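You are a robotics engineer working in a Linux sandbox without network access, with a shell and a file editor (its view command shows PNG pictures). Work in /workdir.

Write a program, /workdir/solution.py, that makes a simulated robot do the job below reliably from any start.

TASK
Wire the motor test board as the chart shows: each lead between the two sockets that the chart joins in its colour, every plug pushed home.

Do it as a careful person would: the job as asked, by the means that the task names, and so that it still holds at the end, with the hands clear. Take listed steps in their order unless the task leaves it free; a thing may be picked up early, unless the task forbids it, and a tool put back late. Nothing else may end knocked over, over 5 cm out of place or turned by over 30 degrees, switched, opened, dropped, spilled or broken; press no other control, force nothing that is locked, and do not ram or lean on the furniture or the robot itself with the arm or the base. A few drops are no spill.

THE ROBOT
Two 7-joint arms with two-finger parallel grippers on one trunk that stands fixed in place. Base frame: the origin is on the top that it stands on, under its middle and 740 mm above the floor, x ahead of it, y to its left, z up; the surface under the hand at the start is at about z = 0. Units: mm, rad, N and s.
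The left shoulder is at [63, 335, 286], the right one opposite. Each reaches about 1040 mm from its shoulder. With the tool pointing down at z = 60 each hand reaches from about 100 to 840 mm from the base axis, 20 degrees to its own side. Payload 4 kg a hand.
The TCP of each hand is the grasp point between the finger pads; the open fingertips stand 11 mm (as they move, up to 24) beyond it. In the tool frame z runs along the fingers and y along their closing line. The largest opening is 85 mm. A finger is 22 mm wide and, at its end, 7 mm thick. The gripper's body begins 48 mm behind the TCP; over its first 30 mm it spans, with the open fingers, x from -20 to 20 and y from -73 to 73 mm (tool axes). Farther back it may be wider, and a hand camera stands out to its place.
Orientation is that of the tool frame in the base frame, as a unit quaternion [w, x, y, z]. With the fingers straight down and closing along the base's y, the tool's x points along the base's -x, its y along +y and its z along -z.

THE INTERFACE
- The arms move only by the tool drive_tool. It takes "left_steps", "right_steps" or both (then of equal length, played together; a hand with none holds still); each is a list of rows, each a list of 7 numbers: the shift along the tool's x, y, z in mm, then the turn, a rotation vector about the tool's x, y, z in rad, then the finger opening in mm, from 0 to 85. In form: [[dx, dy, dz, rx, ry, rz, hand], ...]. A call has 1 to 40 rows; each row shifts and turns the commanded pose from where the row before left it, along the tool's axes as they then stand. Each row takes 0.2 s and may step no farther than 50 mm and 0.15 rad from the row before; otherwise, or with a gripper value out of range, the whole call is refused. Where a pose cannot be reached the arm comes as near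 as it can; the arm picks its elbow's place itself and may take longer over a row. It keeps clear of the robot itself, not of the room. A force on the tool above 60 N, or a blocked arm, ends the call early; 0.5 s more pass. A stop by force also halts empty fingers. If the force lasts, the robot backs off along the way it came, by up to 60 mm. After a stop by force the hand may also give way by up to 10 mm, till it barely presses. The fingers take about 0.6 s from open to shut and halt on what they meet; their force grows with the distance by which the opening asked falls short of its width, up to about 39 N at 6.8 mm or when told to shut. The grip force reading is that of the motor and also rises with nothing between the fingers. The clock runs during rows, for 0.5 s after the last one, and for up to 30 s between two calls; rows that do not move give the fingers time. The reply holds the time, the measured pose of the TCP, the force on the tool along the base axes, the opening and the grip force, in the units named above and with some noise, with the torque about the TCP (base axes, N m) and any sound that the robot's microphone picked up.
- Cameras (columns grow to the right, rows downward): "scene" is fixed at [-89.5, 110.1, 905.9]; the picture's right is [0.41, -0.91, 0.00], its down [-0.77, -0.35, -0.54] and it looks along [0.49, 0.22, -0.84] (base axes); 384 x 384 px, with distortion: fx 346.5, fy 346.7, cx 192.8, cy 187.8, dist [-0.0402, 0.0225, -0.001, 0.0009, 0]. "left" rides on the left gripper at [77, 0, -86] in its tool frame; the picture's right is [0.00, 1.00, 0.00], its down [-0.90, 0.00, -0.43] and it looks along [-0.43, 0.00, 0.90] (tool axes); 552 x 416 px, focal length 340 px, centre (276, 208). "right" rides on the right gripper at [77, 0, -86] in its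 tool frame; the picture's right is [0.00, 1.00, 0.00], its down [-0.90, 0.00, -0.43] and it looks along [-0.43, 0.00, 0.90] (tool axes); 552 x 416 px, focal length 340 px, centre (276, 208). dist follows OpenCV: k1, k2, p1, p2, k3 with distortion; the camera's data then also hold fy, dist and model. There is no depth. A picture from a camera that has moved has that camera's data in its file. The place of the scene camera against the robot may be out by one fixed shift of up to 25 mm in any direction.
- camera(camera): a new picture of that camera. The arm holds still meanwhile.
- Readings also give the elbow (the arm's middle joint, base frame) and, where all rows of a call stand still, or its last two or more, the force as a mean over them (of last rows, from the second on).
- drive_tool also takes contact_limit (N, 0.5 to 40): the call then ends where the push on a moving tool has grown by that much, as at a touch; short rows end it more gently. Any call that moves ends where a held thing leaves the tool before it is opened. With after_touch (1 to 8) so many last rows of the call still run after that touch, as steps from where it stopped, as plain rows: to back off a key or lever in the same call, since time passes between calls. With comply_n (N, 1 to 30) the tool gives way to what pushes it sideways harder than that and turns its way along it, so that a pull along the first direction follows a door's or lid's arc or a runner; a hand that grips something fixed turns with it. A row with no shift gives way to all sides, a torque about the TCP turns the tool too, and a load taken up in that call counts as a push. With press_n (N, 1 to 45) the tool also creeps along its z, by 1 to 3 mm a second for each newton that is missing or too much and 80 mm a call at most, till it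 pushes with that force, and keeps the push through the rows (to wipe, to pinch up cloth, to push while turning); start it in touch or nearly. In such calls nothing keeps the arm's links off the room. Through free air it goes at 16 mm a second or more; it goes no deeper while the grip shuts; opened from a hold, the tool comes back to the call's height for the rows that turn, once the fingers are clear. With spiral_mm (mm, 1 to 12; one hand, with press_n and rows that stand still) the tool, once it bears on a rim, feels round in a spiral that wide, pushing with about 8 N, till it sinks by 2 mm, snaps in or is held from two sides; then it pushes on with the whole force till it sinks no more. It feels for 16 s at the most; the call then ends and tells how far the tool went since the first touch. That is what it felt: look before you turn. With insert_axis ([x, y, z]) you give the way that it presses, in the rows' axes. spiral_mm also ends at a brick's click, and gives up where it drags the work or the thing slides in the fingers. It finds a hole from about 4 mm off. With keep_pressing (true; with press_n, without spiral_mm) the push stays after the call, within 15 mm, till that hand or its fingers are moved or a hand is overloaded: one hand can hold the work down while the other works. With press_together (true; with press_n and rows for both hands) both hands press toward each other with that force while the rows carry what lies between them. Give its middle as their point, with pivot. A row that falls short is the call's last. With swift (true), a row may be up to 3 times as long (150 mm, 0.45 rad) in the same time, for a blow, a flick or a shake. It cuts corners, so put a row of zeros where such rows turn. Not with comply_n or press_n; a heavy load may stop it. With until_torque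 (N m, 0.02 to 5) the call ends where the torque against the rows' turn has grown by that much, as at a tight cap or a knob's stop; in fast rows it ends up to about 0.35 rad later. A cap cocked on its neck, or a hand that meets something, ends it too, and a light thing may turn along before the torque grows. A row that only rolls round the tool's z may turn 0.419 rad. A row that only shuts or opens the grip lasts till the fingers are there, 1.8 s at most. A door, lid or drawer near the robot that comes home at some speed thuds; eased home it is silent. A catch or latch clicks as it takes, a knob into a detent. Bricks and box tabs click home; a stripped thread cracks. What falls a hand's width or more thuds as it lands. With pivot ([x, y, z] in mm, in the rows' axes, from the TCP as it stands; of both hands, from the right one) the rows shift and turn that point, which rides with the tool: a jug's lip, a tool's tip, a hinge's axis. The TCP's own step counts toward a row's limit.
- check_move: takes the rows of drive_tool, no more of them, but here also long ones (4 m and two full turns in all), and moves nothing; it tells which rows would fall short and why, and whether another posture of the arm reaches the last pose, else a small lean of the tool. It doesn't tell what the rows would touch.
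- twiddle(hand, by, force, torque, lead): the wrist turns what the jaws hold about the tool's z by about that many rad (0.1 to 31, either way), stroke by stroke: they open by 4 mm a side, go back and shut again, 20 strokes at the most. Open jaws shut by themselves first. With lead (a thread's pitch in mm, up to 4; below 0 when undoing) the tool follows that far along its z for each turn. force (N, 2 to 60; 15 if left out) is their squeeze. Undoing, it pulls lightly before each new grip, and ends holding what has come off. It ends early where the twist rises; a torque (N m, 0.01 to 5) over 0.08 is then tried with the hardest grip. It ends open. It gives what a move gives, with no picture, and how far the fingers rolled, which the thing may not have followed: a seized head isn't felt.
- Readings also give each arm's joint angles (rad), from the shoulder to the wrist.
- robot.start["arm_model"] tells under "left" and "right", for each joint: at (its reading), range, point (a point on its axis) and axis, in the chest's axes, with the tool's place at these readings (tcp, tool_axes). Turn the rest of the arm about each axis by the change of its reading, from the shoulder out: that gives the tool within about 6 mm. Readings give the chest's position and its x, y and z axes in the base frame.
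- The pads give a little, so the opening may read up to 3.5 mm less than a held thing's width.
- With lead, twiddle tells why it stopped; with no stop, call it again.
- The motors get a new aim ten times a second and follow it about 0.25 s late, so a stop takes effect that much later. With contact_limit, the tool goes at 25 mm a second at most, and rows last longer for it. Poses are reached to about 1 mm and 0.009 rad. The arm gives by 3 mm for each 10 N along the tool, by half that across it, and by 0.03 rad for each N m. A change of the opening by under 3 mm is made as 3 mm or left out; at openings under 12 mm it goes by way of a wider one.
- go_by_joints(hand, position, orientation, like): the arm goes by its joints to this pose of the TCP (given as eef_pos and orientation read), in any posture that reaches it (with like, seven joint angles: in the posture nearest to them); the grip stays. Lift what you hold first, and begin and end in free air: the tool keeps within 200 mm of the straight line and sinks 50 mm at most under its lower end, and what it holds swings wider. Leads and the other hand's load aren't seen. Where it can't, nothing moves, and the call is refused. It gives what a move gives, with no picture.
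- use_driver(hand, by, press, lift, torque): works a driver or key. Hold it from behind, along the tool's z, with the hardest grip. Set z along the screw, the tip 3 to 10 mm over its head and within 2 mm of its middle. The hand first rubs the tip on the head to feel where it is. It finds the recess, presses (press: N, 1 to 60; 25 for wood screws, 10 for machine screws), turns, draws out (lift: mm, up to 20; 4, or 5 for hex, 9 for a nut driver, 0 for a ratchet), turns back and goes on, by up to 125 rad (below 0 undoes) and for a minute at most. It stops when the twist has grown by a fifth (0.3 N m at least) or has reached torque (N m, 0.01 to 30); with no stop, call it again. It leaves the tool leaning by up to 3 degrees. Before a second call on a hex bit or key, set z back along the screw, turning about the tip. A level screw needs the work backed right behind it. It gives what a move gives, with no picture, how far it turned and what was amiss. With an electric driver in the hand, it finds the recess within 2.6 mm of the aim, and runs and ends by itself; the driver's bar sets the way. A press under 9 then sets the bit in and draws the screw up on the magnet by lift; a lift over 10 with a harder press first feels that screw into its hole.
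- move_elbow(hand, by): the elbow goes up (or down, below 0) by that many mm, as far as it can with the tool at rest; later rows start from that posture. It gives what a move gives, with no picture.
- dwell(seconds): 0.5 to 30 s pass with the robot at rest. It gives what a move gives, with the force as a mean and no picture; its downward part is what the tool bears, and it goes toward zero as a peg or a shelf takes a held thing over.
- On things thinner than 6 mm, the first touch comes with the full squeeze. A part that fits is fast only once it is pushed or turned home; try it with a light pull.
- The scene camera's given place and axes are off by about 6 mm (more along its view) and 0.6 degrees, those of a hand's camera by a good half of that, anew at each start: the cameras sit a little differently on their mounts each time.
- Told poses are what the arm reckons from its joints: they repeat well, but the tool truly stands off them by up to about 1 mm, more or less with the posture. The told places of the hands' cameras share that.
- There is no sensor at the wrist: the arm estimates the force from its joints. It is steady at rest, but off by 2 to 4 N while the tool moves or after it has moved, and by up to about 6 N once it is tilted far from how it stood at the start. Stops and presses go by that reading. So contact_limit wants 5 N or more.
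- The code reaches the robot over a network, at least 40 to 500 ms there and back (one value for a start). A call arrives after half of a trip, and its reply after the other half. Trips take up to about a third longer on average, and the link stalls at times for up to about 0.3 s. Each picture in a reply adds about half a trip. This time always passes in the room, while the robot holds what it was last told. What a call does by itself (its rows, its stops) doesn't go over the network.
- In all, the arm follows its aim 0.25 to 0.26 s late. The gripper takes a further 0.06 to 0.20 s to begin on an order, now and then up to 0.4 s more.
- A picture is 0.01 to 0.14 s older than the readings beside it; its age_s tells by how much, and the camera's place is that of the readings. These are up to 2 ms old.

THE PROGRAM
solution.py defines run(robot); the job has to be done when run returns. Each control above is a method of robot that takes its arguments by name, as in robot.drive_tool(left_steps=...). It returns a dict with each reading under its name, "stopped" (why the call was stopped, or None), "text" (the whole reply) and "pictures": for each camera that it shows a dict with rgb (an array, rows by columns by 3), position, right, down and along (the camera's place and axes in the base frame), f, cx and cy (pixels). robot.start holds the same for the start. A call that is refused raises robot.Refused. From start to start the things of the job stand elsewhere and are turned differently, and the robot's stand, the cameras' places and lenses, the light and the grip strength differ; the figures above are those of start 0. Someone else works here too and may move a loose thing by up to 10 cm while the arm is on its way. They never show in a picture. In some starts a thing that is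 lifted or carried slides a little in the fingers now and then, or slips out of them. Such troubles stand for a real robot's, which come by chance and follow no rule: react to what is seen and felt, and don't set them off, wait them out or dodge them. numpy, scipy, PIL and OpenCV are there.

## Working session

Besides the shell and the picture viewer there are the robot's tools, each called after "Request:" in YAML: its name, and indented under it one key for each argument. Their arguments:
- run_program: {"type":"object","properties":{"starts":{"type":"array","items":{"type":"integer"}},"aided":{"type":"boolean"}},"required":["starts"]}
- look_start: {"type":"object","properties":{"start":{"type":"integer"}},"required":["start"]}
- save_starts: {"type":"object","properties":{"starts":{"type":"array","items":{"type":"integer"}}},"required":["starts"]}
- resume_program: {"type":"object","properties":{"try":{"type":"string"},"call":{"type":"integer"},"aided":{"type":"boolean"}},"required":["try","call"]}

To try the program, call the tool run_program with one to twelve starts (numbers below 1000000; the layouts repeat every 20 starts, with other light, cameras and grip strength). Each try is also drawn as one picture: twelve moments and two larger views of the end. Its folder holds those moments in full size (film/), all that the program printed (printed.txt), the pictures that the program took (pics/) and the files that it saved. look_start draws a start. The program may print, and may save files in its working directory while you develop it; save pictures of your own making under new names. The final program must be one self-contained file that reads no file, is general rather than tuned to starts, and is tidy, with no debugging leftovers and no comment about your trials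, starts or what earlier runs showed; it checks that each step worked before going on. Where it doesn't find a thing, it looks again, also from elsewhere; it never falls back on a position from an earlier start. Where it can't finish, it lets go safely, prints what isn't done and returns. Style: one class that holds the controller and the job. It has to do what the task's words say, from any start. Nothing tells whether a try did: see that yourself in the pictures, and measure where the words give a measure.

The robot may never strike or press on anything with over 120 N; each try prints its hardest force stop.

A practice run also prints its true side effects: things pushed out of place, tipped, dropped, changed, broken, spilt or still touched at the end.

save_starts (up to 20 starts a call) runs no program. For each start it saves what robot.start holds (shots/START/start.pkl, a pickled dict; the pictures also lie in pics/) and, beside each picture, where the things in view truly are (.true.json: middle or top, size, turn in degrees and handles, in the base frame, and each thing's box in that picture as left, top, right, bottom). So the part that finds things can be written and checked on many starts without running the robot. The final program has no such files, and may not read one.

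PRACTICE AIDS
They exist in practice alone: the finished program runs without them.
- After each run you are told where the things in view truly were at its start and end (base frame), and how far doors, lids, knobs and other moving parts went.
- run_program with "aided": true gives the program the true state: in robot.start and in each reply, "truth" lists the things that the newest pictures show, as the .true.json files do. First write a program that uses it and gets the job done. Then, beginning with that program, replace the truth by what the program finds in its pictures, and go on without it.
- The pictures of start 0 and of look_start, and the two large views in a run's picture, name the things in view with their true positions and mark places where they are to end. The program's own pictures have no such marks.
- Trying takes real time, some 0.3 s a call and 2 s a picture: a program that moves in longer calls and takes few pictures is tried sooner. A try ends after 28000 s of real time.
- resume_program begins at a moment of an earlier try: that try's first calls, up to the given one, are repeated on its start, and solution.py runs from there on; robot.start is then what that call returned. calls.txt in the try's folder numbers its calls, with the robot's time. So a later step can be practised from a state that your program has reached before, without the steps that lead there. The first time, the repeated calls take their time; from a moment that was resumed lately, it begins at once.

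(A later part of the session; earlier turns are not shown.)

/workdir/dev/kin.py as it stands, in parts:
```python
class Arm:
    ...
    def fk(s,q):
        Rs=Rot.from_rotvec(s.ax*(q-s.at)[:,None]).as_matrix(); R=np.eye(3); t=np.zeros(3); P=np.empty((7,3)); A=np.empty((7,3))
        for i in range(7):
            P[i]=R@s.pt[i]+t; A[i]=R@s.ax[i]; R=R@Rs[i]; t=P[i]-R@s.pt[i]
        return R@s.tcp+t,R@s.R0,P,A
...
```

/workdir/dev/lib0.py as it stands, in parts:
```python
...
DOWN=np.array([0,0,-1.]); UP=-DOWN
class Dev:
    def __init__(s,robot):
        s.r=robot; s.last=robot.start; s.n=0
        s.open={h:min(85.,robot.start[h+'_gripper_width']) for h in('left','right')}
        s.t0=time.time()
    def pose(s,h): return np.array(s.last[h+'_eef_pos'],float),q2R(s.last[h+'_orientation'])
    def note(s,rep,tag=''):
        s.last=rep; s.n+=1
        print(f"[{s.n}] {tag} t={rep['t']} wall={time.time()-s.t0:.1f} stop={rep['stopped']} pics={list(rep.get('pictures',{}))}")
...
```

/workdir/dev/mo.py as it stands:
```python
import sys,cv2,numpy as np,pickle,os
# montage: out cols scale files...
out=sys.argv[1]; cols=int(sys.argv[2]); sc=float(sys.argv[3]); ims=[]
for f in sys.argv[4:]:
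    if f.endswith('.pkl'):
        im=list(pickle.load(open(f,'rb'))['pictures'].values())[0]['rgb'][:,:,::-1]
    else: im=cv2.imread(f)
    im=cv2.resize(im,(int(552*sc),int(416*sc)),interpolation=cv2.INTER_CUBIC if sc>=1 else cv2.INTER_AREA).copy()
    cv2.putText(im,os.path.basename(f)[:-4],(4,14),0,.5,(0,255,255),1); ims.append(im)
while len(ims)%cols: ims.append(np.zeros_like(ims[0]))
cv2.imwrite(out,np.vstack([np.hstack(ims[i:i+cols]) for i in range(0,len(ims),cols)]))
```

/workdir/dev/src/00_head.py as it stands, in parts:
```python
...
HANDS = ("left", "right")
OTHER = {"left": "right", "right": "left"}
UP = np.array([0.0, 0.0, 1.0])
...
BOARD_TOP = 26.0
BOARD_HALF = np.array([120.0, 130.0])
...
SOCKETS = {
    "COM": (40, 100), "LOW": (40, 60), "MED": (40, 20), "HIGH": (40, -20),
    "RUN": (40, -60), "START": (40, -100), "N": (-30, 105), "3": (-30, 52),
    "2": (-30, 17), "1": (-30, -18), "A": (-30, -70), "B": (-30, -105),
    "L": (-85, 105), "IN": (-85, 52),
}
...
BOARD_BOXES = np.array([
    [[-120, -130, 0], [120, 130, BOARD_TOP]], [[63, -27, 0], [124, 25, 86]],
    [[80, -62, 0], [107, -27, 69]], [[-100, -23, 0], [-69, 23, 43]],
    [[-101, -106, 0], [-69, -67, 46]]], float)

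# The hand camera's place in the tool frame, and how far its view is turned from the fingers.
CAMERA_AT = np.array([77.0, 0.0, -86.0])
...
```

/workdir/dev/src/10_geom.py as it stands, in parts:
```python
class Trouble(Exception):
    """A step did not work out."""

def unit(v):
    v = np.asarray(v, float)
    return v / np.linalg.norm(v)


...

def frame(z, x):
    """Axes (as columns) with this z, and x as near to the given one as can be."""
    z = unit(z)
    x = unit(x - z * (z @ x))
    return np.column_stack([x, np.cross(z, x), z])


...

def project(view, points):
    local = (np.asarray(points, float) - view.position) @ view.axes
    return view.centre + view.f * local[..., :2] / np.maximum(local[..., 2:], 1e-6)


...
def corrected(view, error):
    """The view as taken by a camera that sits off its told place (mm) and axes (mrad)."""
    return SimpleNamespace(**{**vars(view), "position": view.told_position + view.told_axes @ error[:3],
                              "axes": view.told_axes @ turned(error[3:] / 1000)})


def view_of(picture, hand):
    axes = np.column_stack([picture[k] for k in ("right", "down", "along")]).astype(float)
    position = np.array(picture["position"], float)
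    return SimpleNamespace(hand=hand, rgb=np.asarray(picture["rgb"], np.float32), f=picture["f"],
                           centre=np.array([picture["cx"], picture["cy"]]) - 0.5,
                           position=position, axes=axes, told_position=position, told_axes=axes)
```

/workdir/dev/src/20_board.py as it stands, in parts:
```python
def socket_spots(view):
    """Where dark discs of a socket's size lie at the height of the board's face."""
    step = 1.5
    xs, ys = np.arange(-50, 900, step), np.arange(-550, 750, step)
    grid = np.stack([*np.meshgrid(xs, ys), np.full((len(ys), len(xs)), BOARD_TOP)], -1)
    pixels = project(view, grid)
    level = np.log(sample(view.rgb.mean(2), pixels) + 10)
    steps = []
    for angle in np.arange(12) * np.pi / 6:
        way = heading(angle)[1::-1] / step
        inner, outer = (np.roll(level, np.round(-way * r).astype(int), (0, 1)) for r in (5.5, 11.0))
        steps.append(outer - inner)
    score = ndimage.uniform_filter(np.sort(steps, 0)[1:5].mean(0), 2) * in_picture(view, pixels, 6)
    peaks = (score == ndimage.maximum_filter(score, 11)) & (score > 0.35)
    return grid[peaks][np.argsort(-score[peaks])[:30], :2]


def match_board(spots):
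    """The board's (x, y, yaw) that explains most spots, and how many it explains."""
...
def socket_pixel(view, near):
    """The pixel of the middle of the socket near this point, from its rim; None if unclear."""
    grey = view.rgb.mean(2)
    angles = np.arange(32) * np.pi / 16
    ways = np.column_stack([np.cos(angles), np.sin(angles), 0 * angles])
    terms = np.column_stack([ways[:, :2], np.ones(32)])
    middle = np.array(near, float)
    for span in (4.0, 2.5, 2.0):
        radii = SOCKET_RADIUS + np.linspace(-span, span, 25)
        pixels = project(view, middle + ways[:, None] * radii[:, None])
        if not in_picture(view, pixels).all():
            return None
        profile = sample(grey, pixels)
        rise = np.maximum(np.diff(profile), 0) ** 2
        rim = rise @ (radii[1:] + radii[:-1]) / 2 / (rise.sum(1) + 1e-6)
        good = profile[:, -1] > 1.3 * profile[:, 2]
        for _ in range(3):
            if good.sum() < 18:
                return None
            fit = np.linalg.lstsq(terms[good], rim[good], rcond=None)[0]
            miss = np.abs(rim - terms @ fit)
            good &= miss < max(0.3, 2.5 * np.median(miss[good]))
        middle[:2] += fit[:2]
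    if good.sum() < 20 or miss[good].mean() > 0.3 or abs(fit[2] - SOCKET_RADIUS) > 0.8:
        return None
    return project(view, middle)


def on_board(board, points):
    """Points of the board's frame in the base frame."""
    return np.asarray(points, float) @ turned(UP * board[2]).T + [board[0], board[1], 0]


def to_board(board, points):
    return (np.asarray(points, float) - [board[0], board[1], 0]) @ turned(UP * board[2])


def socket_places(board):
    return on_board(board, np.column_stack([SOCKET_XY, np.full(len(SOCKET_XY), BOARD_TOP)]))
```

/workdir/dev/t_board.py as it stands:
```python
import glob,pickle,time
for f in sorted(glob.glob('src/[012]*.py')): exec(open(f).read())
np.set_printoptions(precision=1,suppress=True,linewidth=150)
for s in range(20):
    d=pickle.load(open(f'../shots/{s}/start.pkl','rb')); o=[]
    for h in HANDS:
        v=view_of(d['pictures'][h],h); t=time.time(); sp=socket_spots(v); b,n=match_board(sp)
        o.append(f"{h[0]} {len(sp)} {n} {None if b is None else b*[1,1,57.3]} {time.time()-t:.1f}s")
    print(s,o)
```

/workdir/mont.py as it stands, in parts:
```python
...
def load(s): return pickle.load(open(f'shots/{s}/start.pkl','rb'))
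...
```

```bash
cd /workdir
cd dev; python t_board.py | cut -c1-200; cd ..; python dev/mo.py view/a.png 5 0.62 $(for s in $(seq 0 19); do ls shots/$s/pics/*scene.png; done)
```

```text
0 ['l 14 12 [446.8 259.2 -44.4] 0.2s', 'r 15 12 [450.6 260.4 -45. ] 0.1s']
1 ['l 6 6 [379.2 191.5 -44.7] 0.1s', 'r 17 13 [379.9 192.  -45.2] 0.1s']
2 ['l 6 6 [342.7 154.7 -44.9] 0.1s', 'r 18 13 [343.8 153.9 -45. ] 0.1s']
3 ['l 7 4 [364.   26.5 178.4] 0.1s', 'r 2 0 None 0.1s']
4 ['l 12 6 [414.7 -99.4 179.8] 0.1s', 'r 0 0 None 0.1s']
5 ['l 9 5 [324.4  -6.2  -0.6] 0.1s', 'r 9 6 [334.5   2.8   0. ] 0.1s']
6 ['l 3 2 [502.4 -74.7 112.7] 0.1s', 'r 1 0 None 0.1s']
7 ['l 9 6 [415.7   2.9 179.8] 0.1s', 'r 9 6 [333.    2.8   0. ] 0.1s']
8 ['l 4 4 [561.1 330.   43.3] 0.1s', 'r 12 10 [451.7 269.9 -44.6] 0.1s']
9 ['l 6 5 [456.4 257.1 -45.1] 0.1s', 'r 15 12 [455.5 260.4 -45. ] 0.1s']
10 ['l 5 2 [675.1  47.8  94.1] 0.1s', 'r 0 0 None 0.1s']
11 ['l 11 6 [336.3 -96.2   0.3] 0.1s', 'r 14 12 [ 334.1 -100.    -0.1] 0.1s']
12 ['l 16 13 [447.2 263.  -44.9] 0.1s', 'r 13 11 [442.6 265.4 -45.1] 0.1s']
13 ['l 13 11 [ 328.7 -102.     0.3] 0.1s', 'r 5 4 [ 413.  -144.1  178.2] 0.1s']
14 ['l 9 9 [445.2 332.5 -44.8] 0.1s', 'r 10 8 [452.3 336.4 -44.8] 0.1s']
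15 ['l 4 4 [344.2 146.5 -44.7] 0.1s', 'r 20 13 [343.7 152.5 -45. ] 0.1s']
16 ['l 6 2 [478.2 -17.6 -83.2] 0.1s', 'r 10 5 [283.5 -93.9   0. ] 0.1s']
17 ['l 8 6 [411.5 -98.8 179.6] 0.1s', 'r 9 6 [ 409.4 -101.1  179.6] 0.1s']
18 ['l 18 12 [ 331.3 -101.7   -0. ] 0.1s', 'r 14 12 [332.8 -99.2  -0.4] 0.1s']
19 ['l 12 11 [483.8 299.5 -45. ] 0.1s', 'r 11 8 [486.  298.7 -45. ] 0.1s']
```

View /workdir/view/a.png

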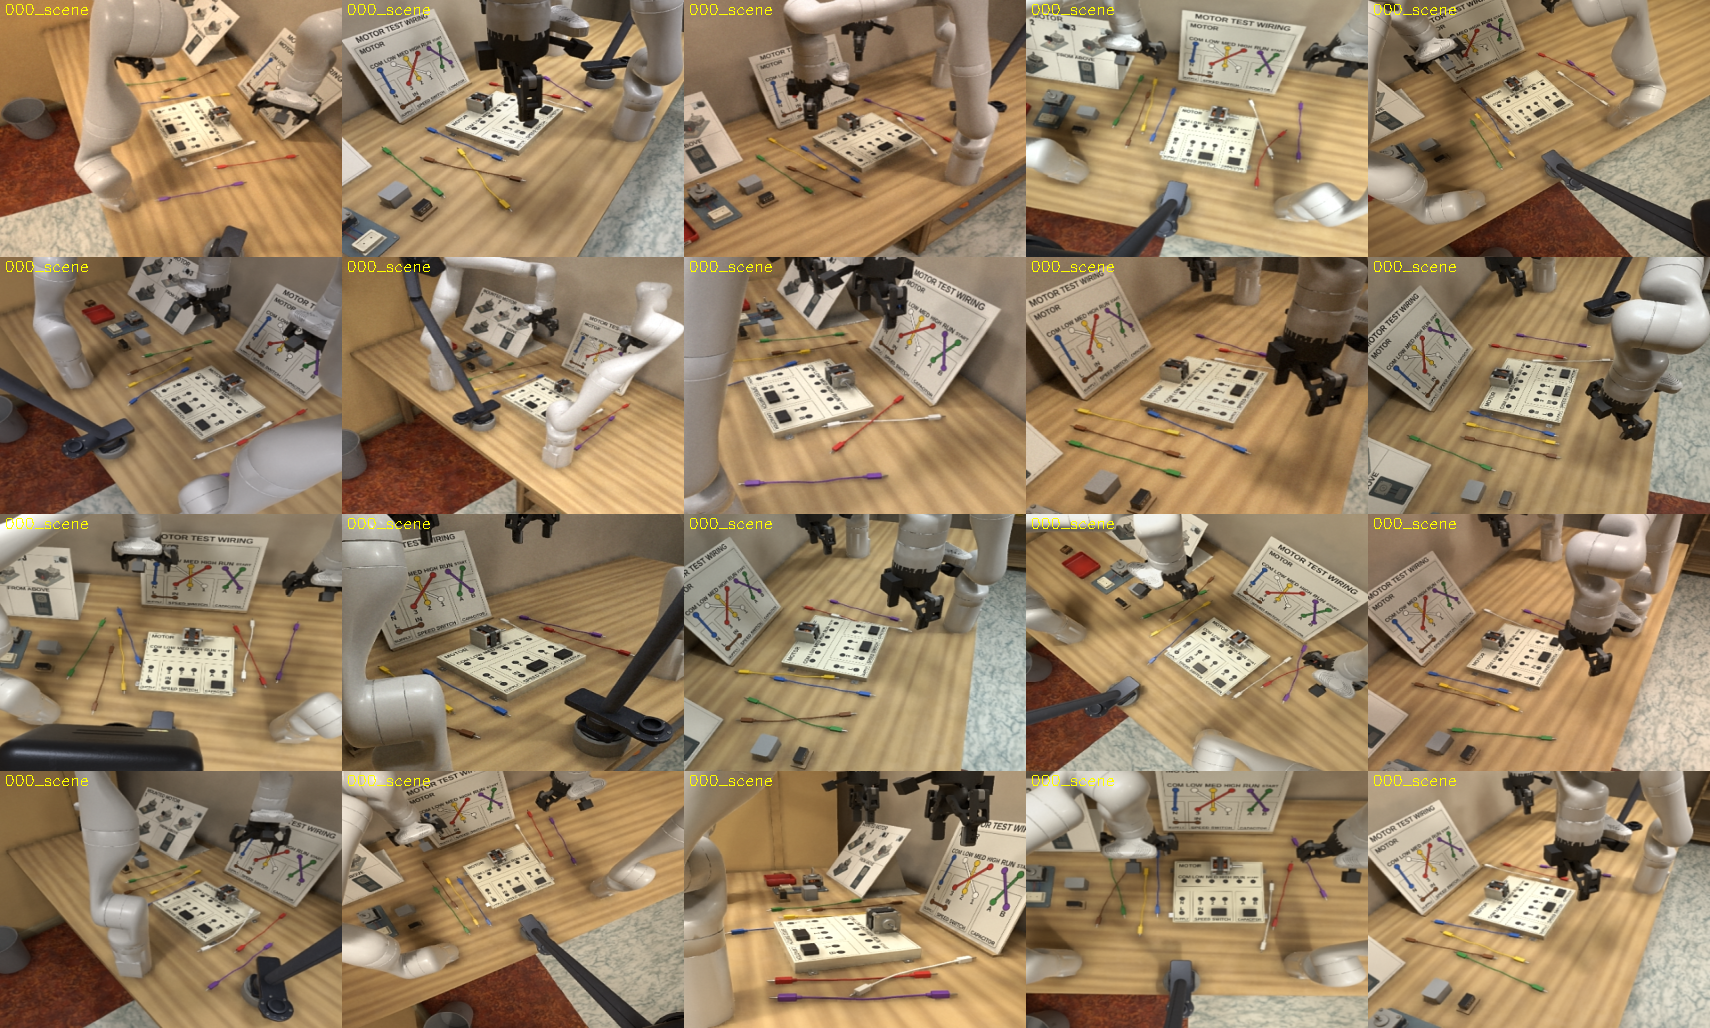

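```bash
cd /workdir/dev; python - <<'E'
s=open('src/10_geom.py').read()
a=s.index('def unit(v):'); b=s.index('def project(view')
new='''def length(v):
    return np.linalg.norm(v, axis=-1)


def unit(v):
    v = np.asarray(v, float)
    return v / np.maximum(length(v), 1e-9)[..., None]


def dot(a, b):
    return np.sum(a * b, -1)


def wrap(angle):
    return (angle + np.pi) % (2 * np.pi) - np.pi


def heading(angle):
    return np.stack([np.cos(angle), np.sin(angle), np.zeros_like(angle, float)], -1)


def bearing(v):
    return np.arctan2(v[..., 1], v[..., 0])


def around(count):
    return np.arange(count) * 2 * np.pi / count


def combinations(*ranges):
    """One flat array per range, together holding every combination of their values."""
    return [values.ravel() for values in np.meshgrid(*ranges, indexing="ij")]


def turned(vectors):
    """The rotation matrices of rotation vectors."""
    return Rotation.from_rotvec(vectors).as_matrix()


def turn_of(matrices):
    return Rotation.from_matrix(matrices).as_rotvec()


def yawed(angle):
    return turned(np.multiply.outer(angle, UP))


def frame(z, x):
    """Axes (as columns) with this z, and x as near to the given one as can be."""
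    z, x = np.broadcast_arrays(unit(z), x)
    x = unit(x - z * dot(z, x)[..., None])
    return np.stack([x, np.cross(z, x), z], -1)


def leaning(azimuth, lean=0.0):
    """Tool axes with the camera towards azimuth and the wrist leant that way from upright."""
    side, lean = heading(azimuth), np.asarray(lean)[..., None]
    return frame(-UP * np.cos(lean) - side * np.sin(lean), side)


def posed(axes, place, point=(0, 0, 0)):
    """Poses (4 x 4) with these axes that have their own given point at this place."""
    origin = place - axes @ np.asarray(point, float)
    poses = np.zeros(origin.shape[:-1] + (4, 4))
    poses[..., :3, :3], poses[..., :3, 3], poses[..., 3, 3] = axes, origin, 1
    return poses


def shifted(poses, by):
    return posed(poses[..., :3, :3], poses[..., :3, 3] + by)


def placed(poses, points):
    """Points (n x 3) of each pose's own frame in the base frame."""
    return points @ np.swapaxes(poses[..., :3, :3], -1, -2) + poses[..., None, :3, 3]


'''
s=s[:a]+new+s[b:]
open('src/10_geom.py','w').write(s)
s=open('src/20_board.py').read()
s=s.replace("for angle in np.arange(12) * np.pi / 6:","for angle in around(12):")
s=s.replace('''    angles = np.arange(32) * np.pi / 16
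    ways = np.column_stack([np.cos(angles), np.sin(angles), 0 * angles])
''','''    ways = heading(around(32))
''').replace("turned(UP * board[2])","yawed(board[2])")
s+='''

def fit_board(views, board):
    """The board's place and each hand camera's mounting error, from the sockets in these views."""
    def unpack(x):
        return x[:3] / [1, 1, 1000], {"left": x[3:9], "right": x[9:]}

    def misses(x, sightings):
        board, errors = unpack(x)
        places = socket_places(board)
        gaps = [(project(corrected(view, errors[view.hand]), places[seen]) - pixels).ravel() / 0.5
                for view, seen, pixels in sightings]
        return np.concatenate(gaps + [x[3:] / np.tile([3.5, 3.5, 3.5, 6, 6, 6], 2)])

    sightings = []
    for view in views:
        own, count = match_board(socket_spots(view))
        if count < 8 or length(own[:2] - board[:2]) > 25:
            continue
        pixels = [socket_pixel(view, place) for place in socket_places(own)]
        seen = [i for i, pixel in enumerate(pixels) if pixel is not None]
        if len(seen) >= 4:
            sightings.append((view, seen, np.array([pixels[i] for i in seen])))
    if any(sum(view.hand == hand for view, _, _ in sightings) < 2 for hand in HANDS):
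        raise Trouble("the board's sockets are not seen clearly enough")
    start = np.concatenate([board * [1, 1, 1000], np.zeros(12)])
    return unpack(least_squares(misses, start, loss="soft_l1", args=(sightings,)).x)
'''
open('src/20_board.py','w').write(s)
s=open('src/00_head.py').read()
s=s[:s.index("# The hand camera's place")]
s+='''# What stands round it: table, wall, chart (in three steps), standing card, spare parts.
BENCH_BOXES = np.array([
    [[-2000, -2000, -50], [2000, 2000, 0]], [[390, -2000, 0], [500, 2000, 2000]],
    [[215, -220, 0], [400, 220, 70]], [[235, -220, 0], [400, 220, 160]],
    [[260, -220, 0], [400, 220, 320]], [[170, 300, 0], [400, 700, 300]],
    [[-150, 430, 0], [150, 800, 60]]], float)

# The arm's links, and the hand camera's place and axes in the tool frame.
UPPER_ARM, FOREARM, WRIST = 421.0, 314.5, 310.0
JOINT_SIGNS = {"left": np.ones(7), "right": np.array([-1, 1, -1, 1, -1, 1, -1])}
CAMERA_AT = np.array([77.0, 0.0, -86.0])
CAMERA_AXES = np.array([[0, -0.903, -0.43], [1, 0, 0], [0, -0.43, 0.903]])
# The hand's bulk as balls (x, y, z, radius) in the tool frame.
HAND_BALLS = np.array([
    [0, 0, -12, 20], [0, 25, -28, 19], [0, -25, -28, 19], [0, 46, -62, 23], [0, -46, -62, 23],
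    [0, 0, -75, 32], [-42, 0, -99, 23], [80, 0, -97, 25], [58, 30, -151, 28], [58, -30, -151, 28],
    [0, 0, -120, 41], [0, 0, -165, 43], [0, 0, -215, 45], [0, 0, -265, 47]], float)
'''
open('src/00_head.py','w').write(s)
E
cat > src/30_arm.py <<'E'


def posture(shoulder, poses):
    """The arm with its elbow up at these tool poses; ease is below 0 where it is cramped or short."""
    along = poses[..., :3, 2]
    wrist = poses[..., :3, 3] - WRIST * along
    reach, swing = length(wrist - shoulder), bearing(wrist - shoulder)
    span = np.clip(reach, 150, UPPER_ARM + FOREARM - 1)
    rise = (np.arcsin((wrist - shoulder)[..., 2] / reach)
            + np.arccos((UPPER_ARM ** 2 + span ** 2 - FOREARM ** 2) / (2 * UPPER_ARM * span)))
    upper = heading(swing) * np.cos(rise)[..., None] + UP * np.sin(rise)[..., None]
    elbow = shoulder + UPPER_ARM * upper
    fore = unit(wrist - elbow)
    hinge, bend, side = np.cross(UP, heading(swing)), unit(np.cross(fore, along)), -poses[..., :3, 1]
    twist = np.arctan2(dot(np.cross(hinge, bend), fore), dot(hinge, bend))
    flex = np.arccos(np.clip(dot(fore, along), -1, 1))
    roll = np.arctan2(dot(np.cross(bend, side), along), dot(bend, side))
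    joints = np.stack([-swing, np.pi / 2 - rise, 0 * rise, np.arccos(dot(upper, fore)), twist, flex, roll], -1)
    ease = np.min([(reach - 275) / 300, (722 - reach) / 300, flex - 0.3, 1.92 - flex,
                   2.97 - np.abs(roll), 2.3 - np.abs(twist)], 0)
    return SimpleNamespace(joints=joints, elbow=elbow, wrist=wrist, swing=swing, roll=roll, ease=ease)


def arm_balls(shoulder, poses):
    """Middles and radii of balls that fill the hand and its arm."""
    arm = posture(shoulder, poses)
    share = np.arange(6)[:, None] / 6
    links = [a[..., None, :] * (1 - share) + b[..., None, :] * share
             for a, b in ((arm.wrist, arm.elbow), (arm.elbow, shoulder))]
    return (np.concatenate([placed(poses, HAND_BALLS[:, :3])] + links, -2),
            np.concatenate([HAND_BALLS[:, 3], np.full(12, 50.0)]))


def finger_points(opening):
    """Points on the outsides of the fingers, in the tool frame."""
    half = opening / 2
    x, z, side = combinations([-11, 0, 11], [24, 19, 10, 0, -10, -20, -32, -45, -60], [-1, 1])
    y = np.interp(z, [-60, -20, 5, 19, 24], [62 + half / 4, half + 30, half + 15, half + 14, half + 7])
    return np.column_stack([x, side * y, z])


def box_gaps(points, boxes):
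    """Each point's distance from the nearest box; below 0 inside one."""
    beyond = np.maximum(boxes[:, 0] - points[..., None, :], points[..., None, :] - boxes[:, 1])
    return (length(np.maximum(beyond, 0)) + np.minimum(beyond.max(-1), 0)).min(-1)


def ball_gaps(one, other):
    gaps = length(one[0][..., :, None, :] - other[0][..., None, :, :])
    return (gaps - one[1][:, None] - other[1]).min((-1, -2))


def yaw_between(shoulder, start, goal, roll=None):
    """The turn about the vertical from start to goal that keeps the last joint off its stop."""
    ends = np.array([start, goal])
    arm, azimuths = posture(shoulder, ends), bearing(ends[:, :3, 0])
    rolls = np.array([arm.roll[0] if roll is None else roll, arm.roll[1]])
    rough = np.diff(arm.swing - rolls)[0]
    return rough + wrap(np.diff(azimuths)[0] - rough)


def between(start, goal, yaw, shares, pivot=None):
    """Poses on the way from start to goal: straight, or swung round a pivot."""
    azimuth = bearing(start[:3, 0])
    first, last = yawed(-azimuth) @ start[:3, :3], yawed(-azimuth - yaw) @ goal[:3, :3]
    axes = yawed(azimuth + yaw * shares) @ first @ turned(np.outer(shares, turn_of(first.T @ last)))
    a, b = start[:3, 3], goal[:3, 3]
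    if pivot is None:
        return posed(axes, a + np.outer(shares, b - a))
    swing = wrap(bearing(b - pivot) - bearing(a - pivot))
    spokes = a - pivot + np.outer(shares, yawed(-swing) @ (b - pivot) - (a - pivot))
    return posed(axes, pivot + (yawed(swing * shares) @ spokes[..., None])[..., 0])


def rows_along(poses, opening):
    """The rows of drive_tool that lead through these poses from the first on."""
    steps = np.linalg.inv(poses[:-1]) @ poses[1:]
    return np.column_stack([steps[:, :3, 3], turn_of(steps[:, :3, :3]), np.full(len(steps), opening)])


def viewing_poses(target, distance, sight):
    """Tool poses whose camera sees the target from about this direction, and how far off it each is."""
    off, way, roll = combinations(np.radians([0, 12, 24, 36, 48]), around(8), around(16))
    basis = frame(sight, np.array([0.6, 0.8, 0.0]))
    sights = (heading(way) * np.sin(off)[:, None] + UP * np.cos(off)[:, None]) @ basis.T
    axes = frame(sights, heading(roll) @ basis.T) @ frame(unit(CAMERA_AXES @ [0, -0.15, 1]), np.eye(3)[0]).T
    return posed(axes, target - distance * sights, CAMERA_AT), off
E
cat > src/80_class.py <<'E'


class Wiring:
    """The robot's controller, and the job of wiring the board."""

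    def __init__(self, robot):
        self.robot = robot
        self.now = robot.start
        chest, axes = np.array(self.now["chest position"]), np.array(self.now["chest axes"])
        self.shoulder = {h: chest + np.array(self.now["arm_model"][h]["point"][1]) @ axes for h in HANDS}
        self.opening = {hand: 85.0 for hand in HANDS}
        self.camera_error = {hand: np.zeros(6) for hand in HANDS}
        self.white = {hand: np.ones(3) for hand in HANDS}
        self.board = None
        self.rest_pose = {}
        self.plugged = {}

    # Readings

    def pose(self, hand):
        w, x, y, z = self.now[f"{hand}_orientation"]
        return posed(Rotation.from_quat([x, y, z, w]).as_matrix(), np.array(self.now[f"{hand}_eef_pos"], float))

    def roll(self, hand):
        return self.now[f"{hand}_joint angles"][6] * JOINT_SIGNS[hand][6]

    def picture(self, hand):
        self.now = self.robot.camera(camera=hand)
        view = corrected(view_of(self.now["pictures"][hand], hand), self.camera_error[hand])
        view.white = self.white[hand]
        return view

    # Planning

    def room(self, hand, poses, opening):
        """How far the hand and its arm are from the things on the bench at each pose."""
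        middles, radii = arm_balls(self.shoulder[hand], poses)
        trunk = (length(middles[..., :2]) - radii - 60).min(-1)
        if self.board is None:
            return trunk
        plugs = [[[x - 7, y - 7, 0], [x + 7, y + 7, BOARD_TOP + 36]] for x, y in map(SOCKETS.get, self.plugged)]
        boxes = np.concatenate([BOARD_BOXES, BENCH_BOXES, np.reshape(plugs, (-1, 2, 3))])
        bulk = box_gaps(to_board(self.board, middles), boxes) - radii
        fingers = box_gaps(to_board(self.board, placed(poses, finger_points(opening))), boxes)
        return np.minimum(trunk, np.minimum(bulk.min(-1), fingers.min(-1)))

    def apart(self, poses):
        """How far the two arms are from each other at these poses (one or many a hand)."""
        return ball_gaps(*(arm_balls(self.shoulder[hand], poses[hand]) for hand in HANDS))

    def awkward(self, hand, poses, opening, room=30.0):
        """A cost for each pose: 0 if easy and roomy, 100 or more if not to be used."""
        ease, gap = posture(self.shoulder[hand], poses).ease, self.room(hand, poses, opening)
        return (4 * np.maximum(0.2 - ease, 0) + np.maximum(1 - gap / room, 0)
                + 100 * (ease < 0) * (1 - ease) + 100 * (gap < room / 3) * (2 - gap / room))

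    def ways(self, goals, starts=None, step=40.0, curved=False, gentle=False):
        """Each hand's poses, row by row, from where it is (or from starts) to its goal."""
        rolls = {hand: None if starts else self.roll(hand) for hand in goals}
        starts = starts or {hand: self.pose(hand) for hand in goals}
        yaws = {h: yaw_between(self.shoulder[h], starts[h], goals[h], rolls[h]) for h in goals}
        for count in itertools.count(1):
            shares = np.linspace(0, 1, count + 1)
            if gentle:
                shares = (1 - np.cos(np.pi * shares)) / 2
            ways = {h: between(starts[h], goals[h], yaws[h], shares, self.shoulder[h] if curved else None)
                    for h in goals}
            rows = np.concatenate([rows_along(way, 0) for way in ways.values()])
            if length(rows[:, :3]).max() <= step and length(rows[:, 3:6]).max() <= 0.145:
                return ways

    def route(self, hand, goal):
        """The best way for one hand to a far pose, over whatever is between, and its cost."""
        start, other = self.pose(hand), self.pose(OTHER[hand])
        best = None
        for height in (0, 150, 230, 320, 400):
            stops = [start] + [shifted(p, UP * max(height - p[2, 3], 0)) for p in (start, goal)] + [goal]
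            legs = [self.ways({hand: b}, None if np.array_equal(a, start) else {hand: a}, curved=True)[hand][1:]
                    for a, b in zip(stops, stops[1:]) if not np.array_equal(a, b)]
            way = np.concatenate([start[None]] + legs)
            ends = np.minimum(length(way[:, :3, 3] - start[:3, 3]), length(way[:, :3, 3] - goal[:3, 3]))
            gaps = np.minimum(self.room(hand, way, self.opening[hand]),
                              self.apart({hand: way, OTHER[hand]: other}))
            wanted = np.minimum(min(gaps[0], gaps[-1]) + ends / 4, 35)
            cost = (np.maximum(wanted - gaps, 0).max() + self.brushing(way).max() / 2 + len(way) / 10
                    + 40 * np.maximum(-posture(self.shoulder[hand], way).ease, 0).max()
                    + 100 * (gaps.min() < min(gaps[0], gaps[-1], 0) - 1))
            if best is None or cost < best[1]:
                best = way, cost
        return best

    def brushing(self, way):
        """How far the fingers dip among the plugged leads while they move sideways."""
        if self.board is None or len(way) < 2:
            return np.zeros(1)
        tips = to_board(self.board, way[:, :3, 3])
        over = np.all(np.abs(tips[1:, :2]) < BOARD_HALF + 60, 1) & (length(np.diff(tips[:, :2], axis=0)) > 8)
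        return over * np.maximum(200 - tips[1:, 2], 0)

    # Moving

    def drive(self, ways, **options):
        """Lead the hands along their ways; tells why the move was stopped, or None."""
        rows = {hand: rows_along(way, self.opening[hand]) for hand, way in ways.items()}
        for first in range(0, min(map(len, rows.values())), 40):
            self.now = self.robot.drive_tool(
                **{f"{hand}_steps": steps[first:first + 40].tolist() for hand, steps in rows.items()}, **options)
            if self.now["stopped"]:
                return self.now["stopped"]
        return None

    def arrived(self, hand, goal):
        miss = np.linalg.inv(goal) @ self.pose(hand)
        return length(miss[:3, 3]) < 4 and length(turn_of(miss[:3, :3])) < 0.04

    def move(self, goals, step=40.0, gentle=False):
        """Move one hand or both straight to their goals."""
        for _ in range(2):
            stopped = self.drive(self.ways(goals, step=step, gentle=gentle))
            if stopped:
                raise Trouble(f"a move was stopped: {stopped}")
            if all(self.arrived(hand, goal) for hand, goal in goals.items()):
                return
        raise Trouble("a hand fell short of its pose")

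    def travel(self, hand, goal):
        """Take one hand to a far pose, and see that its elbow is up there."""
        if not self.arrived(hand, goal):
            way, cost = self.route(hand, goal)
            if cost >= 100:
                raise Trouble(f"no free way for the {hand} hand")
            self.drive({hand: way})
        arm = posture(self.shoulder[hand], goal)
        if length(self.now[f"{hand}_elbow"] - arm.elbow) > 90 or not self.arrived(hand, goal):
            self.settle(hand, goal)

    def settle(self, hand, goal):
        """Go by the joints to a pose nearby, into the posture with the elbow up."""
        x, y, z, w = Rotation.from_matrix(goal[:3, :3]).as_quat()
        like = posture(self.shoulder[hand], goal).joints * JOINT_SIGNS[hand]
        try:
            self.now = self.robot.go_by_joints(hand=hand, position=goal[:3, 3].tolist(),
                                               orientation=[w, x, y, z], like=like.tolist())
        except self.robot.Refused:
            pass
        if not self.arrived(hand, goal):
            raise Trouble(f"the {hand} hand cannot reach its pose")

    def grip(self, hand, opening):
        self.opening[hand] = float(opening)
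        self.now = self.robot.drive_tool(**{f"{hand}_steps": [[0, 0, 0, 0, 0, 0, self.opening[hand]]]})

    def rest(self, hand):
        """Take the hand out of the way, high up on its own side."""
        if hand not in self.rest_pose:
            swing, radius, twist = combinations(np.radians(np.arange(-75, 76, 15)), [320, 400], [-1.6, 0, 1.6])
            places = self.shoulder[hand] + heading(swing) * radius[:, None] + UP * 70
            poses = posed(leaning(swing + twist), places)
            away = np.minimum(length(places[:, :2] - self.board[:2]), 520)
            self.rest_pose[hand] = poses[np.argmin(self.awkward(hand, poses, 85, 60) - away / 300 + abs(twist) / 20)]
        self.travel(hand, self.rest_pose[hand])

    def look(self, target, distance, sight=-UP, hands=HANDS, roll=None):
        """A picture of the target from about this direction, by the hand that has it easiest."""
        poses, off = viewing_poses(target, distance, unit(sight))
        options = []
        for hand in hands:
            rolls = posture(self.shoulder[hand], poses).roll
            costs = (self.awkward(hand, poses, 85, 60) + 2 * off + 100 * (poses[:, 2, 2] > -0.45)
                     + length(poses[:, :3, 3] - self.pose(hand)[:3, 3]) / 1500
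                     + (np.abs(rolls - self.roll(hand)) / 8 if roll is None else np.abs(rolls - roll)))
            options.append((costs.min(), hand, poses[costs.argmin()]))
        cost, hand, pose = min(options, key=lambda option: option[0])
        if cost >= 100:
            raise Trouble("no pose to look from")
        if self.board is not None:
            self.rest(OTHER[hand])
        self.opening[hand] = 85.0
        self.travel(hand, pose)
        return self.picture(hand)

    # The board and the chart

    def find_board(self):
        """Find the board, and learn from its sockets how each hand's camera truly sits."""
        middle = sum(self.pose(hand)[:3, 3] for hand in HANDS) / 2 * [1, 1, 0]
        elsewhere = (self.look(middle + shift, 450, hands=[hand]) for shift, hand in (
            ([-130, 0, 0], HANDS[int(middle[1] < 0)]), ([-100, 220, 0], "left"), ([-100, -220, 0], "right"),
            ([60, 120, 0], "left"), ([60, -120, 0], "right")))
        first = (view_of(self.robot.start["pictures"][hand], hand) for hand in HANDS)
        for view in itertools.chain(first, elsewhere):
            board, count = match_board(socket_spots(view))
            if count >= 9:
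                self.board = board
                break
        else:
            raise Trouble("the board is not to be seen")
        target = on_board(self.board, [-15, 0, BOARD_TOP])
        views = []
        for hand in HANDS:
            rolls = np.array([2.3, 0.8, -0.8, -2.3]) * (1 if self.roll(hand) > 0 else -1)
            views += [self.look(target, 290, hands=[hand], roll=roll) for roll in rolls]
        self.board, self.camera_error = fit_board(views, self.board)
E
cat > src/90_job.py <<'E'

    def work(self):
        self.find_board()
        print("board", self.board * [1, 1, 57.3], self.camera_error)
        B = lambda *p: on_board(self.board, p)
        D = lambda *p: yawed(self.board[2]) @ np.array(p, float)
        self.tag = "chart"
        self.look(B(290, 0, 130), 420, D(1, 0, -0.75))
        self.look(B(290, 0, 130), 380, D(1, 0.3, -0.6))
        self.tag = "top"
        for y in (-240, 260):
            for x in (-40, 120):
                self.look(B(x, y, 0), 420)
E
cat > src/99_run.py <<'E'


def run(robot):
    Wiring(robot).work()
E
cat > hook.py <<'E'


# ---- dev hook (not part of the final program)
import pickle, time, traceback
np.set_printoptions(precision=1, suppress=True, linewidth=170)
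class Spy:
    def __init__(s, robot): s.r = robot; s.start = robot.start; s.Refused = robot.Refused; s.n = 0; s.job = None; s.t0 = time.time(); s.log = open('log.txt', 'w')
    def __getattr__(s, name):
        def call(**kw):
            s.n += 1
            import sys
            f = sys._getframe(1); who = []
            while f and len(who) < 4: who.append(f.f_code.co_name); f = f.f_back
            try: rep = getattr(s.r, name)(**kw)
            except s.Refused as e:
                print('REFUSED', name, e); s.log.write(f'{s.n} REFUSED {name} {e}\n'); raise
            opts = {k: (len(v) if k.endswith('steps') else v) for k, v in kw.items() if k not in ('like', 'orientation', 'position', 'insert_axis')}
            line = f"{s.n} t={rep.get('t')} w={time.time()-s.t0:.0f} {name} {'<'.join(who)} {opts}"
            for h in HANDS:
                if h + '_steps' in kw or kw.get('hand') == h:
                    line += f" | {h[0]} {np.array(rep[h+'_eef_pos'])} F{np.array(rep[h+'_force'])} w{rep[h+'_gripper_width']} q{np.round(rep[h+'_joint angles'],1)}"
            if rep.get('stopped'): line += ' STOP ' + str(rep['stopped'])[:160]
            extra = [l for l in rep.get('text', '').split('\n') if not l.startswith(('left_', 'right_', 't:', 'chest', 'truth', 'stopped')) and l.strip()]
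            if name != 'camera' and extra: line += ' TXT ' + ' / '.join(extra)[:400]
            s.log.write(line + '\n'); s.log.flush()
            return rep
        return call
class Dev(Wiring):
    tag = 'cal'; k = 0
    def picture(s, hand):
        v = super().picture(hand); s.k += 1
        d = dict(vars(v)); d['rgb'] = v.rgb.astype(np.uint8)
        d.update(board=s.board, pose={h: s.pose(h) for h in HANDS}, truth=s.now.get('truth'), t=s.now['t'], call=s.robot.n, width=s.now[hand + '_gripper_width'])
        v.name = f'v{s.k:03d}_{s.tag}_{hand[0]}'
        pickle.dump(d, open(v.name + '.pkl', 'wb'))
        return v
def run(robot):
    spy = Spy(robot); job = Dev(spy)
    try: job.work()
    except Exception: traceback.print_exc(); print(traceback.format_exc())
    print('end t', job.now['t'], 'wall', round(time.time() - spy.t0), 'calls', spy.n)
    pickle.dump({k: v for k, v in vars(job).items() if k not in ('robot', 'now')}, open('state.pkl', 'wb'))
E
cat > build.sh <<'E'
#!/bin/sh
# build.sh [dev]: solution.py from src/, with the dev hook if asked
cd /workdir/dev; cat src/*.py > ../solution.py
[ "$1" = dev ] && cat hook.py >> ../solution.py
python -m py_compile ../solution.py && wc -l ../solution.py
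E
chmod +x build.sh; ./build.sh dev
cat > load.py <<'E'
import glob,pickle,time,os,sys
for _f in sorted(glob.glob('/workdir/dev/src/*.py')): pass
exec(compile(''.join(open(f).read() for f in sorted(glob.glob('/workdir/dev/src/*.py'))),'/workdir/solution.py','exec'))
np.set_printoptions(precision=2,suppress=True,linewidth=170)
def V(f):
    d=pickle.load(open(f,'rb')); d['rgb']=d['rgb'].astype(np.float32); d['name']=f; return SimpleNamespace(**d)
class Fake:
    """ideal robot for dry runs"""
    class Refused(Exception): pass
    def __init__(s,n):
        s.start=pickle.load(open(f'/workdir/shots/{n}/start.pkl','rb')); s.now=dict(s.start); s.rows=0
        s.job=None
    def set(s,h,T):
        x,y,z,w=Rotation.from_matrix(T[:3,:3]).as_quat(); a=posture(s.job.shoulder[h],T)
        s.now={**s.now,h+'_eef_pos':T[:3,3],h+'_orientation':[w,x,y,z],h+'_joint angles':a.joints*JOINT_SIGNS[h],h+'_elbow':a.elbow}
    def drive_tool(s,**kw):
        for h in HANDS:
            if h+'_steps' in kw:
                T=s.job.pose(h); W=[]
                for r in kw[h+'_steps']:
                    assert np.linalg.norm(r[:3])<=50 and np.linalg.norm(r[3:6])<=.15
                    T=T@posed(turned(r[3:6]),np.array(r[:3])); W.append(T)
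                s.set(h,T); W=np.array(W); s.rows+=len(W); a=posture(s.job.shoulder[h],W)
                s.worst=min(getattr(s,'worst',9),a.ease.min()); s.gap=min(getattr(s,'gap',999),s.job.room(h,W,40).min())
        return s.now
    def camera(s,camera): return s.now
    def dwell(s,seconds): return s.now
BOARDS={0:(450,260,-45),1:(380,192,-45),2:(344,153,-45),3:(281,-50,0),4:(333,-100,0),5:(334,3,0),14:(450,335,-45),16:(283,-94,0),19:(485,299,-45)}
E
cat > t_dry.py <<'E'
from load import *
exec(open('lib0.py').read().split('class Dev')[0].replace('def unit','def unit0').replace('def frame','def frame0')); exec(open('kin.py').read())
for n,b in BOARDS.items():
    r=Fake(n); j=Wiring(r); r.job=j; t=time.time()
    if n==0:
        for h in HANDS:
            A=Arm(r.start,h); T=posed(leaning(1.0,0.4),np.array([400,100,100.])); q=posture(j.shoulder[h],T).joints*JOINT_SIGNS[h]; p,R,_,_=A.fk(q); print(q,p,turn_of(R.T@T[:3,:3]))
    j.board=np.array(b)*[1,1,np.pi/180]; j.find_board=lambda:None
    for h in HANDS:
        for roll in (2.3,.8,-.8,-2.3): j.look(on_board(j.board,[-15,0,26]),290,hands=[h],roll=roll)
    j.work()
    print(n,r.rows,round(r.worst,2),round(r.gap),{h:j.rest_pose[h][:3,3].round() for h in HANDS},round(time.time()-t,1))
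E
python t_dry.py | grep -v ^board
```

```text
632 ../solution.py
[ 0.32  0.59  0.    1.9  -0.54  0.83 -0.92] [397.01  94.11 100.61] [ 0. -0. -0.]
[ 0.93  1.08 -0.    0.82  0.03  1.65  0.07] [394.81 104.04 100.44] [-0. -0. -0.]
0 249 0.11 58 {'left': array([166., 721., 356.]), 'right': array([ 341., -173.,  356.])} 1.6
1 222 -0.19 42 {'left': array([163., 722., 356.]), 'right': array([ 341., -174.,  356.])} 1.5
2 188 0.12 42 {'left': array([262., 681., 356.]), 'right': array([ 290., -107.,  356.])} 1.5
3 223 -0.1 22 {'left': array([337., 495., 356.]), 'right': array([ 139., -643.,  356.])} 1.6
4 197 -0.1 43 {'left': array([339., 495., 356.]), 'right': array([ 146., -643.,  356.])} 1.6
5 214 0.13 63 {'left': array([406., 535., 356.]), 'right': array([ 142., -644.,  356.])} 1.6
14 226 0.19 31 {'left': array([161., 721., 356.]), 'right': array([ 290., -107.,  356.])} 1.6
16 213 -0.26 16 {'left': array([338., 495., 356.]), 'right': array([ 147., -636.,  356.])} 1.6
19 238 -0.03 48 {'left': array([164., 722., 356.]), 'right': array([ 341., -174.,  356.])} 1.7
```

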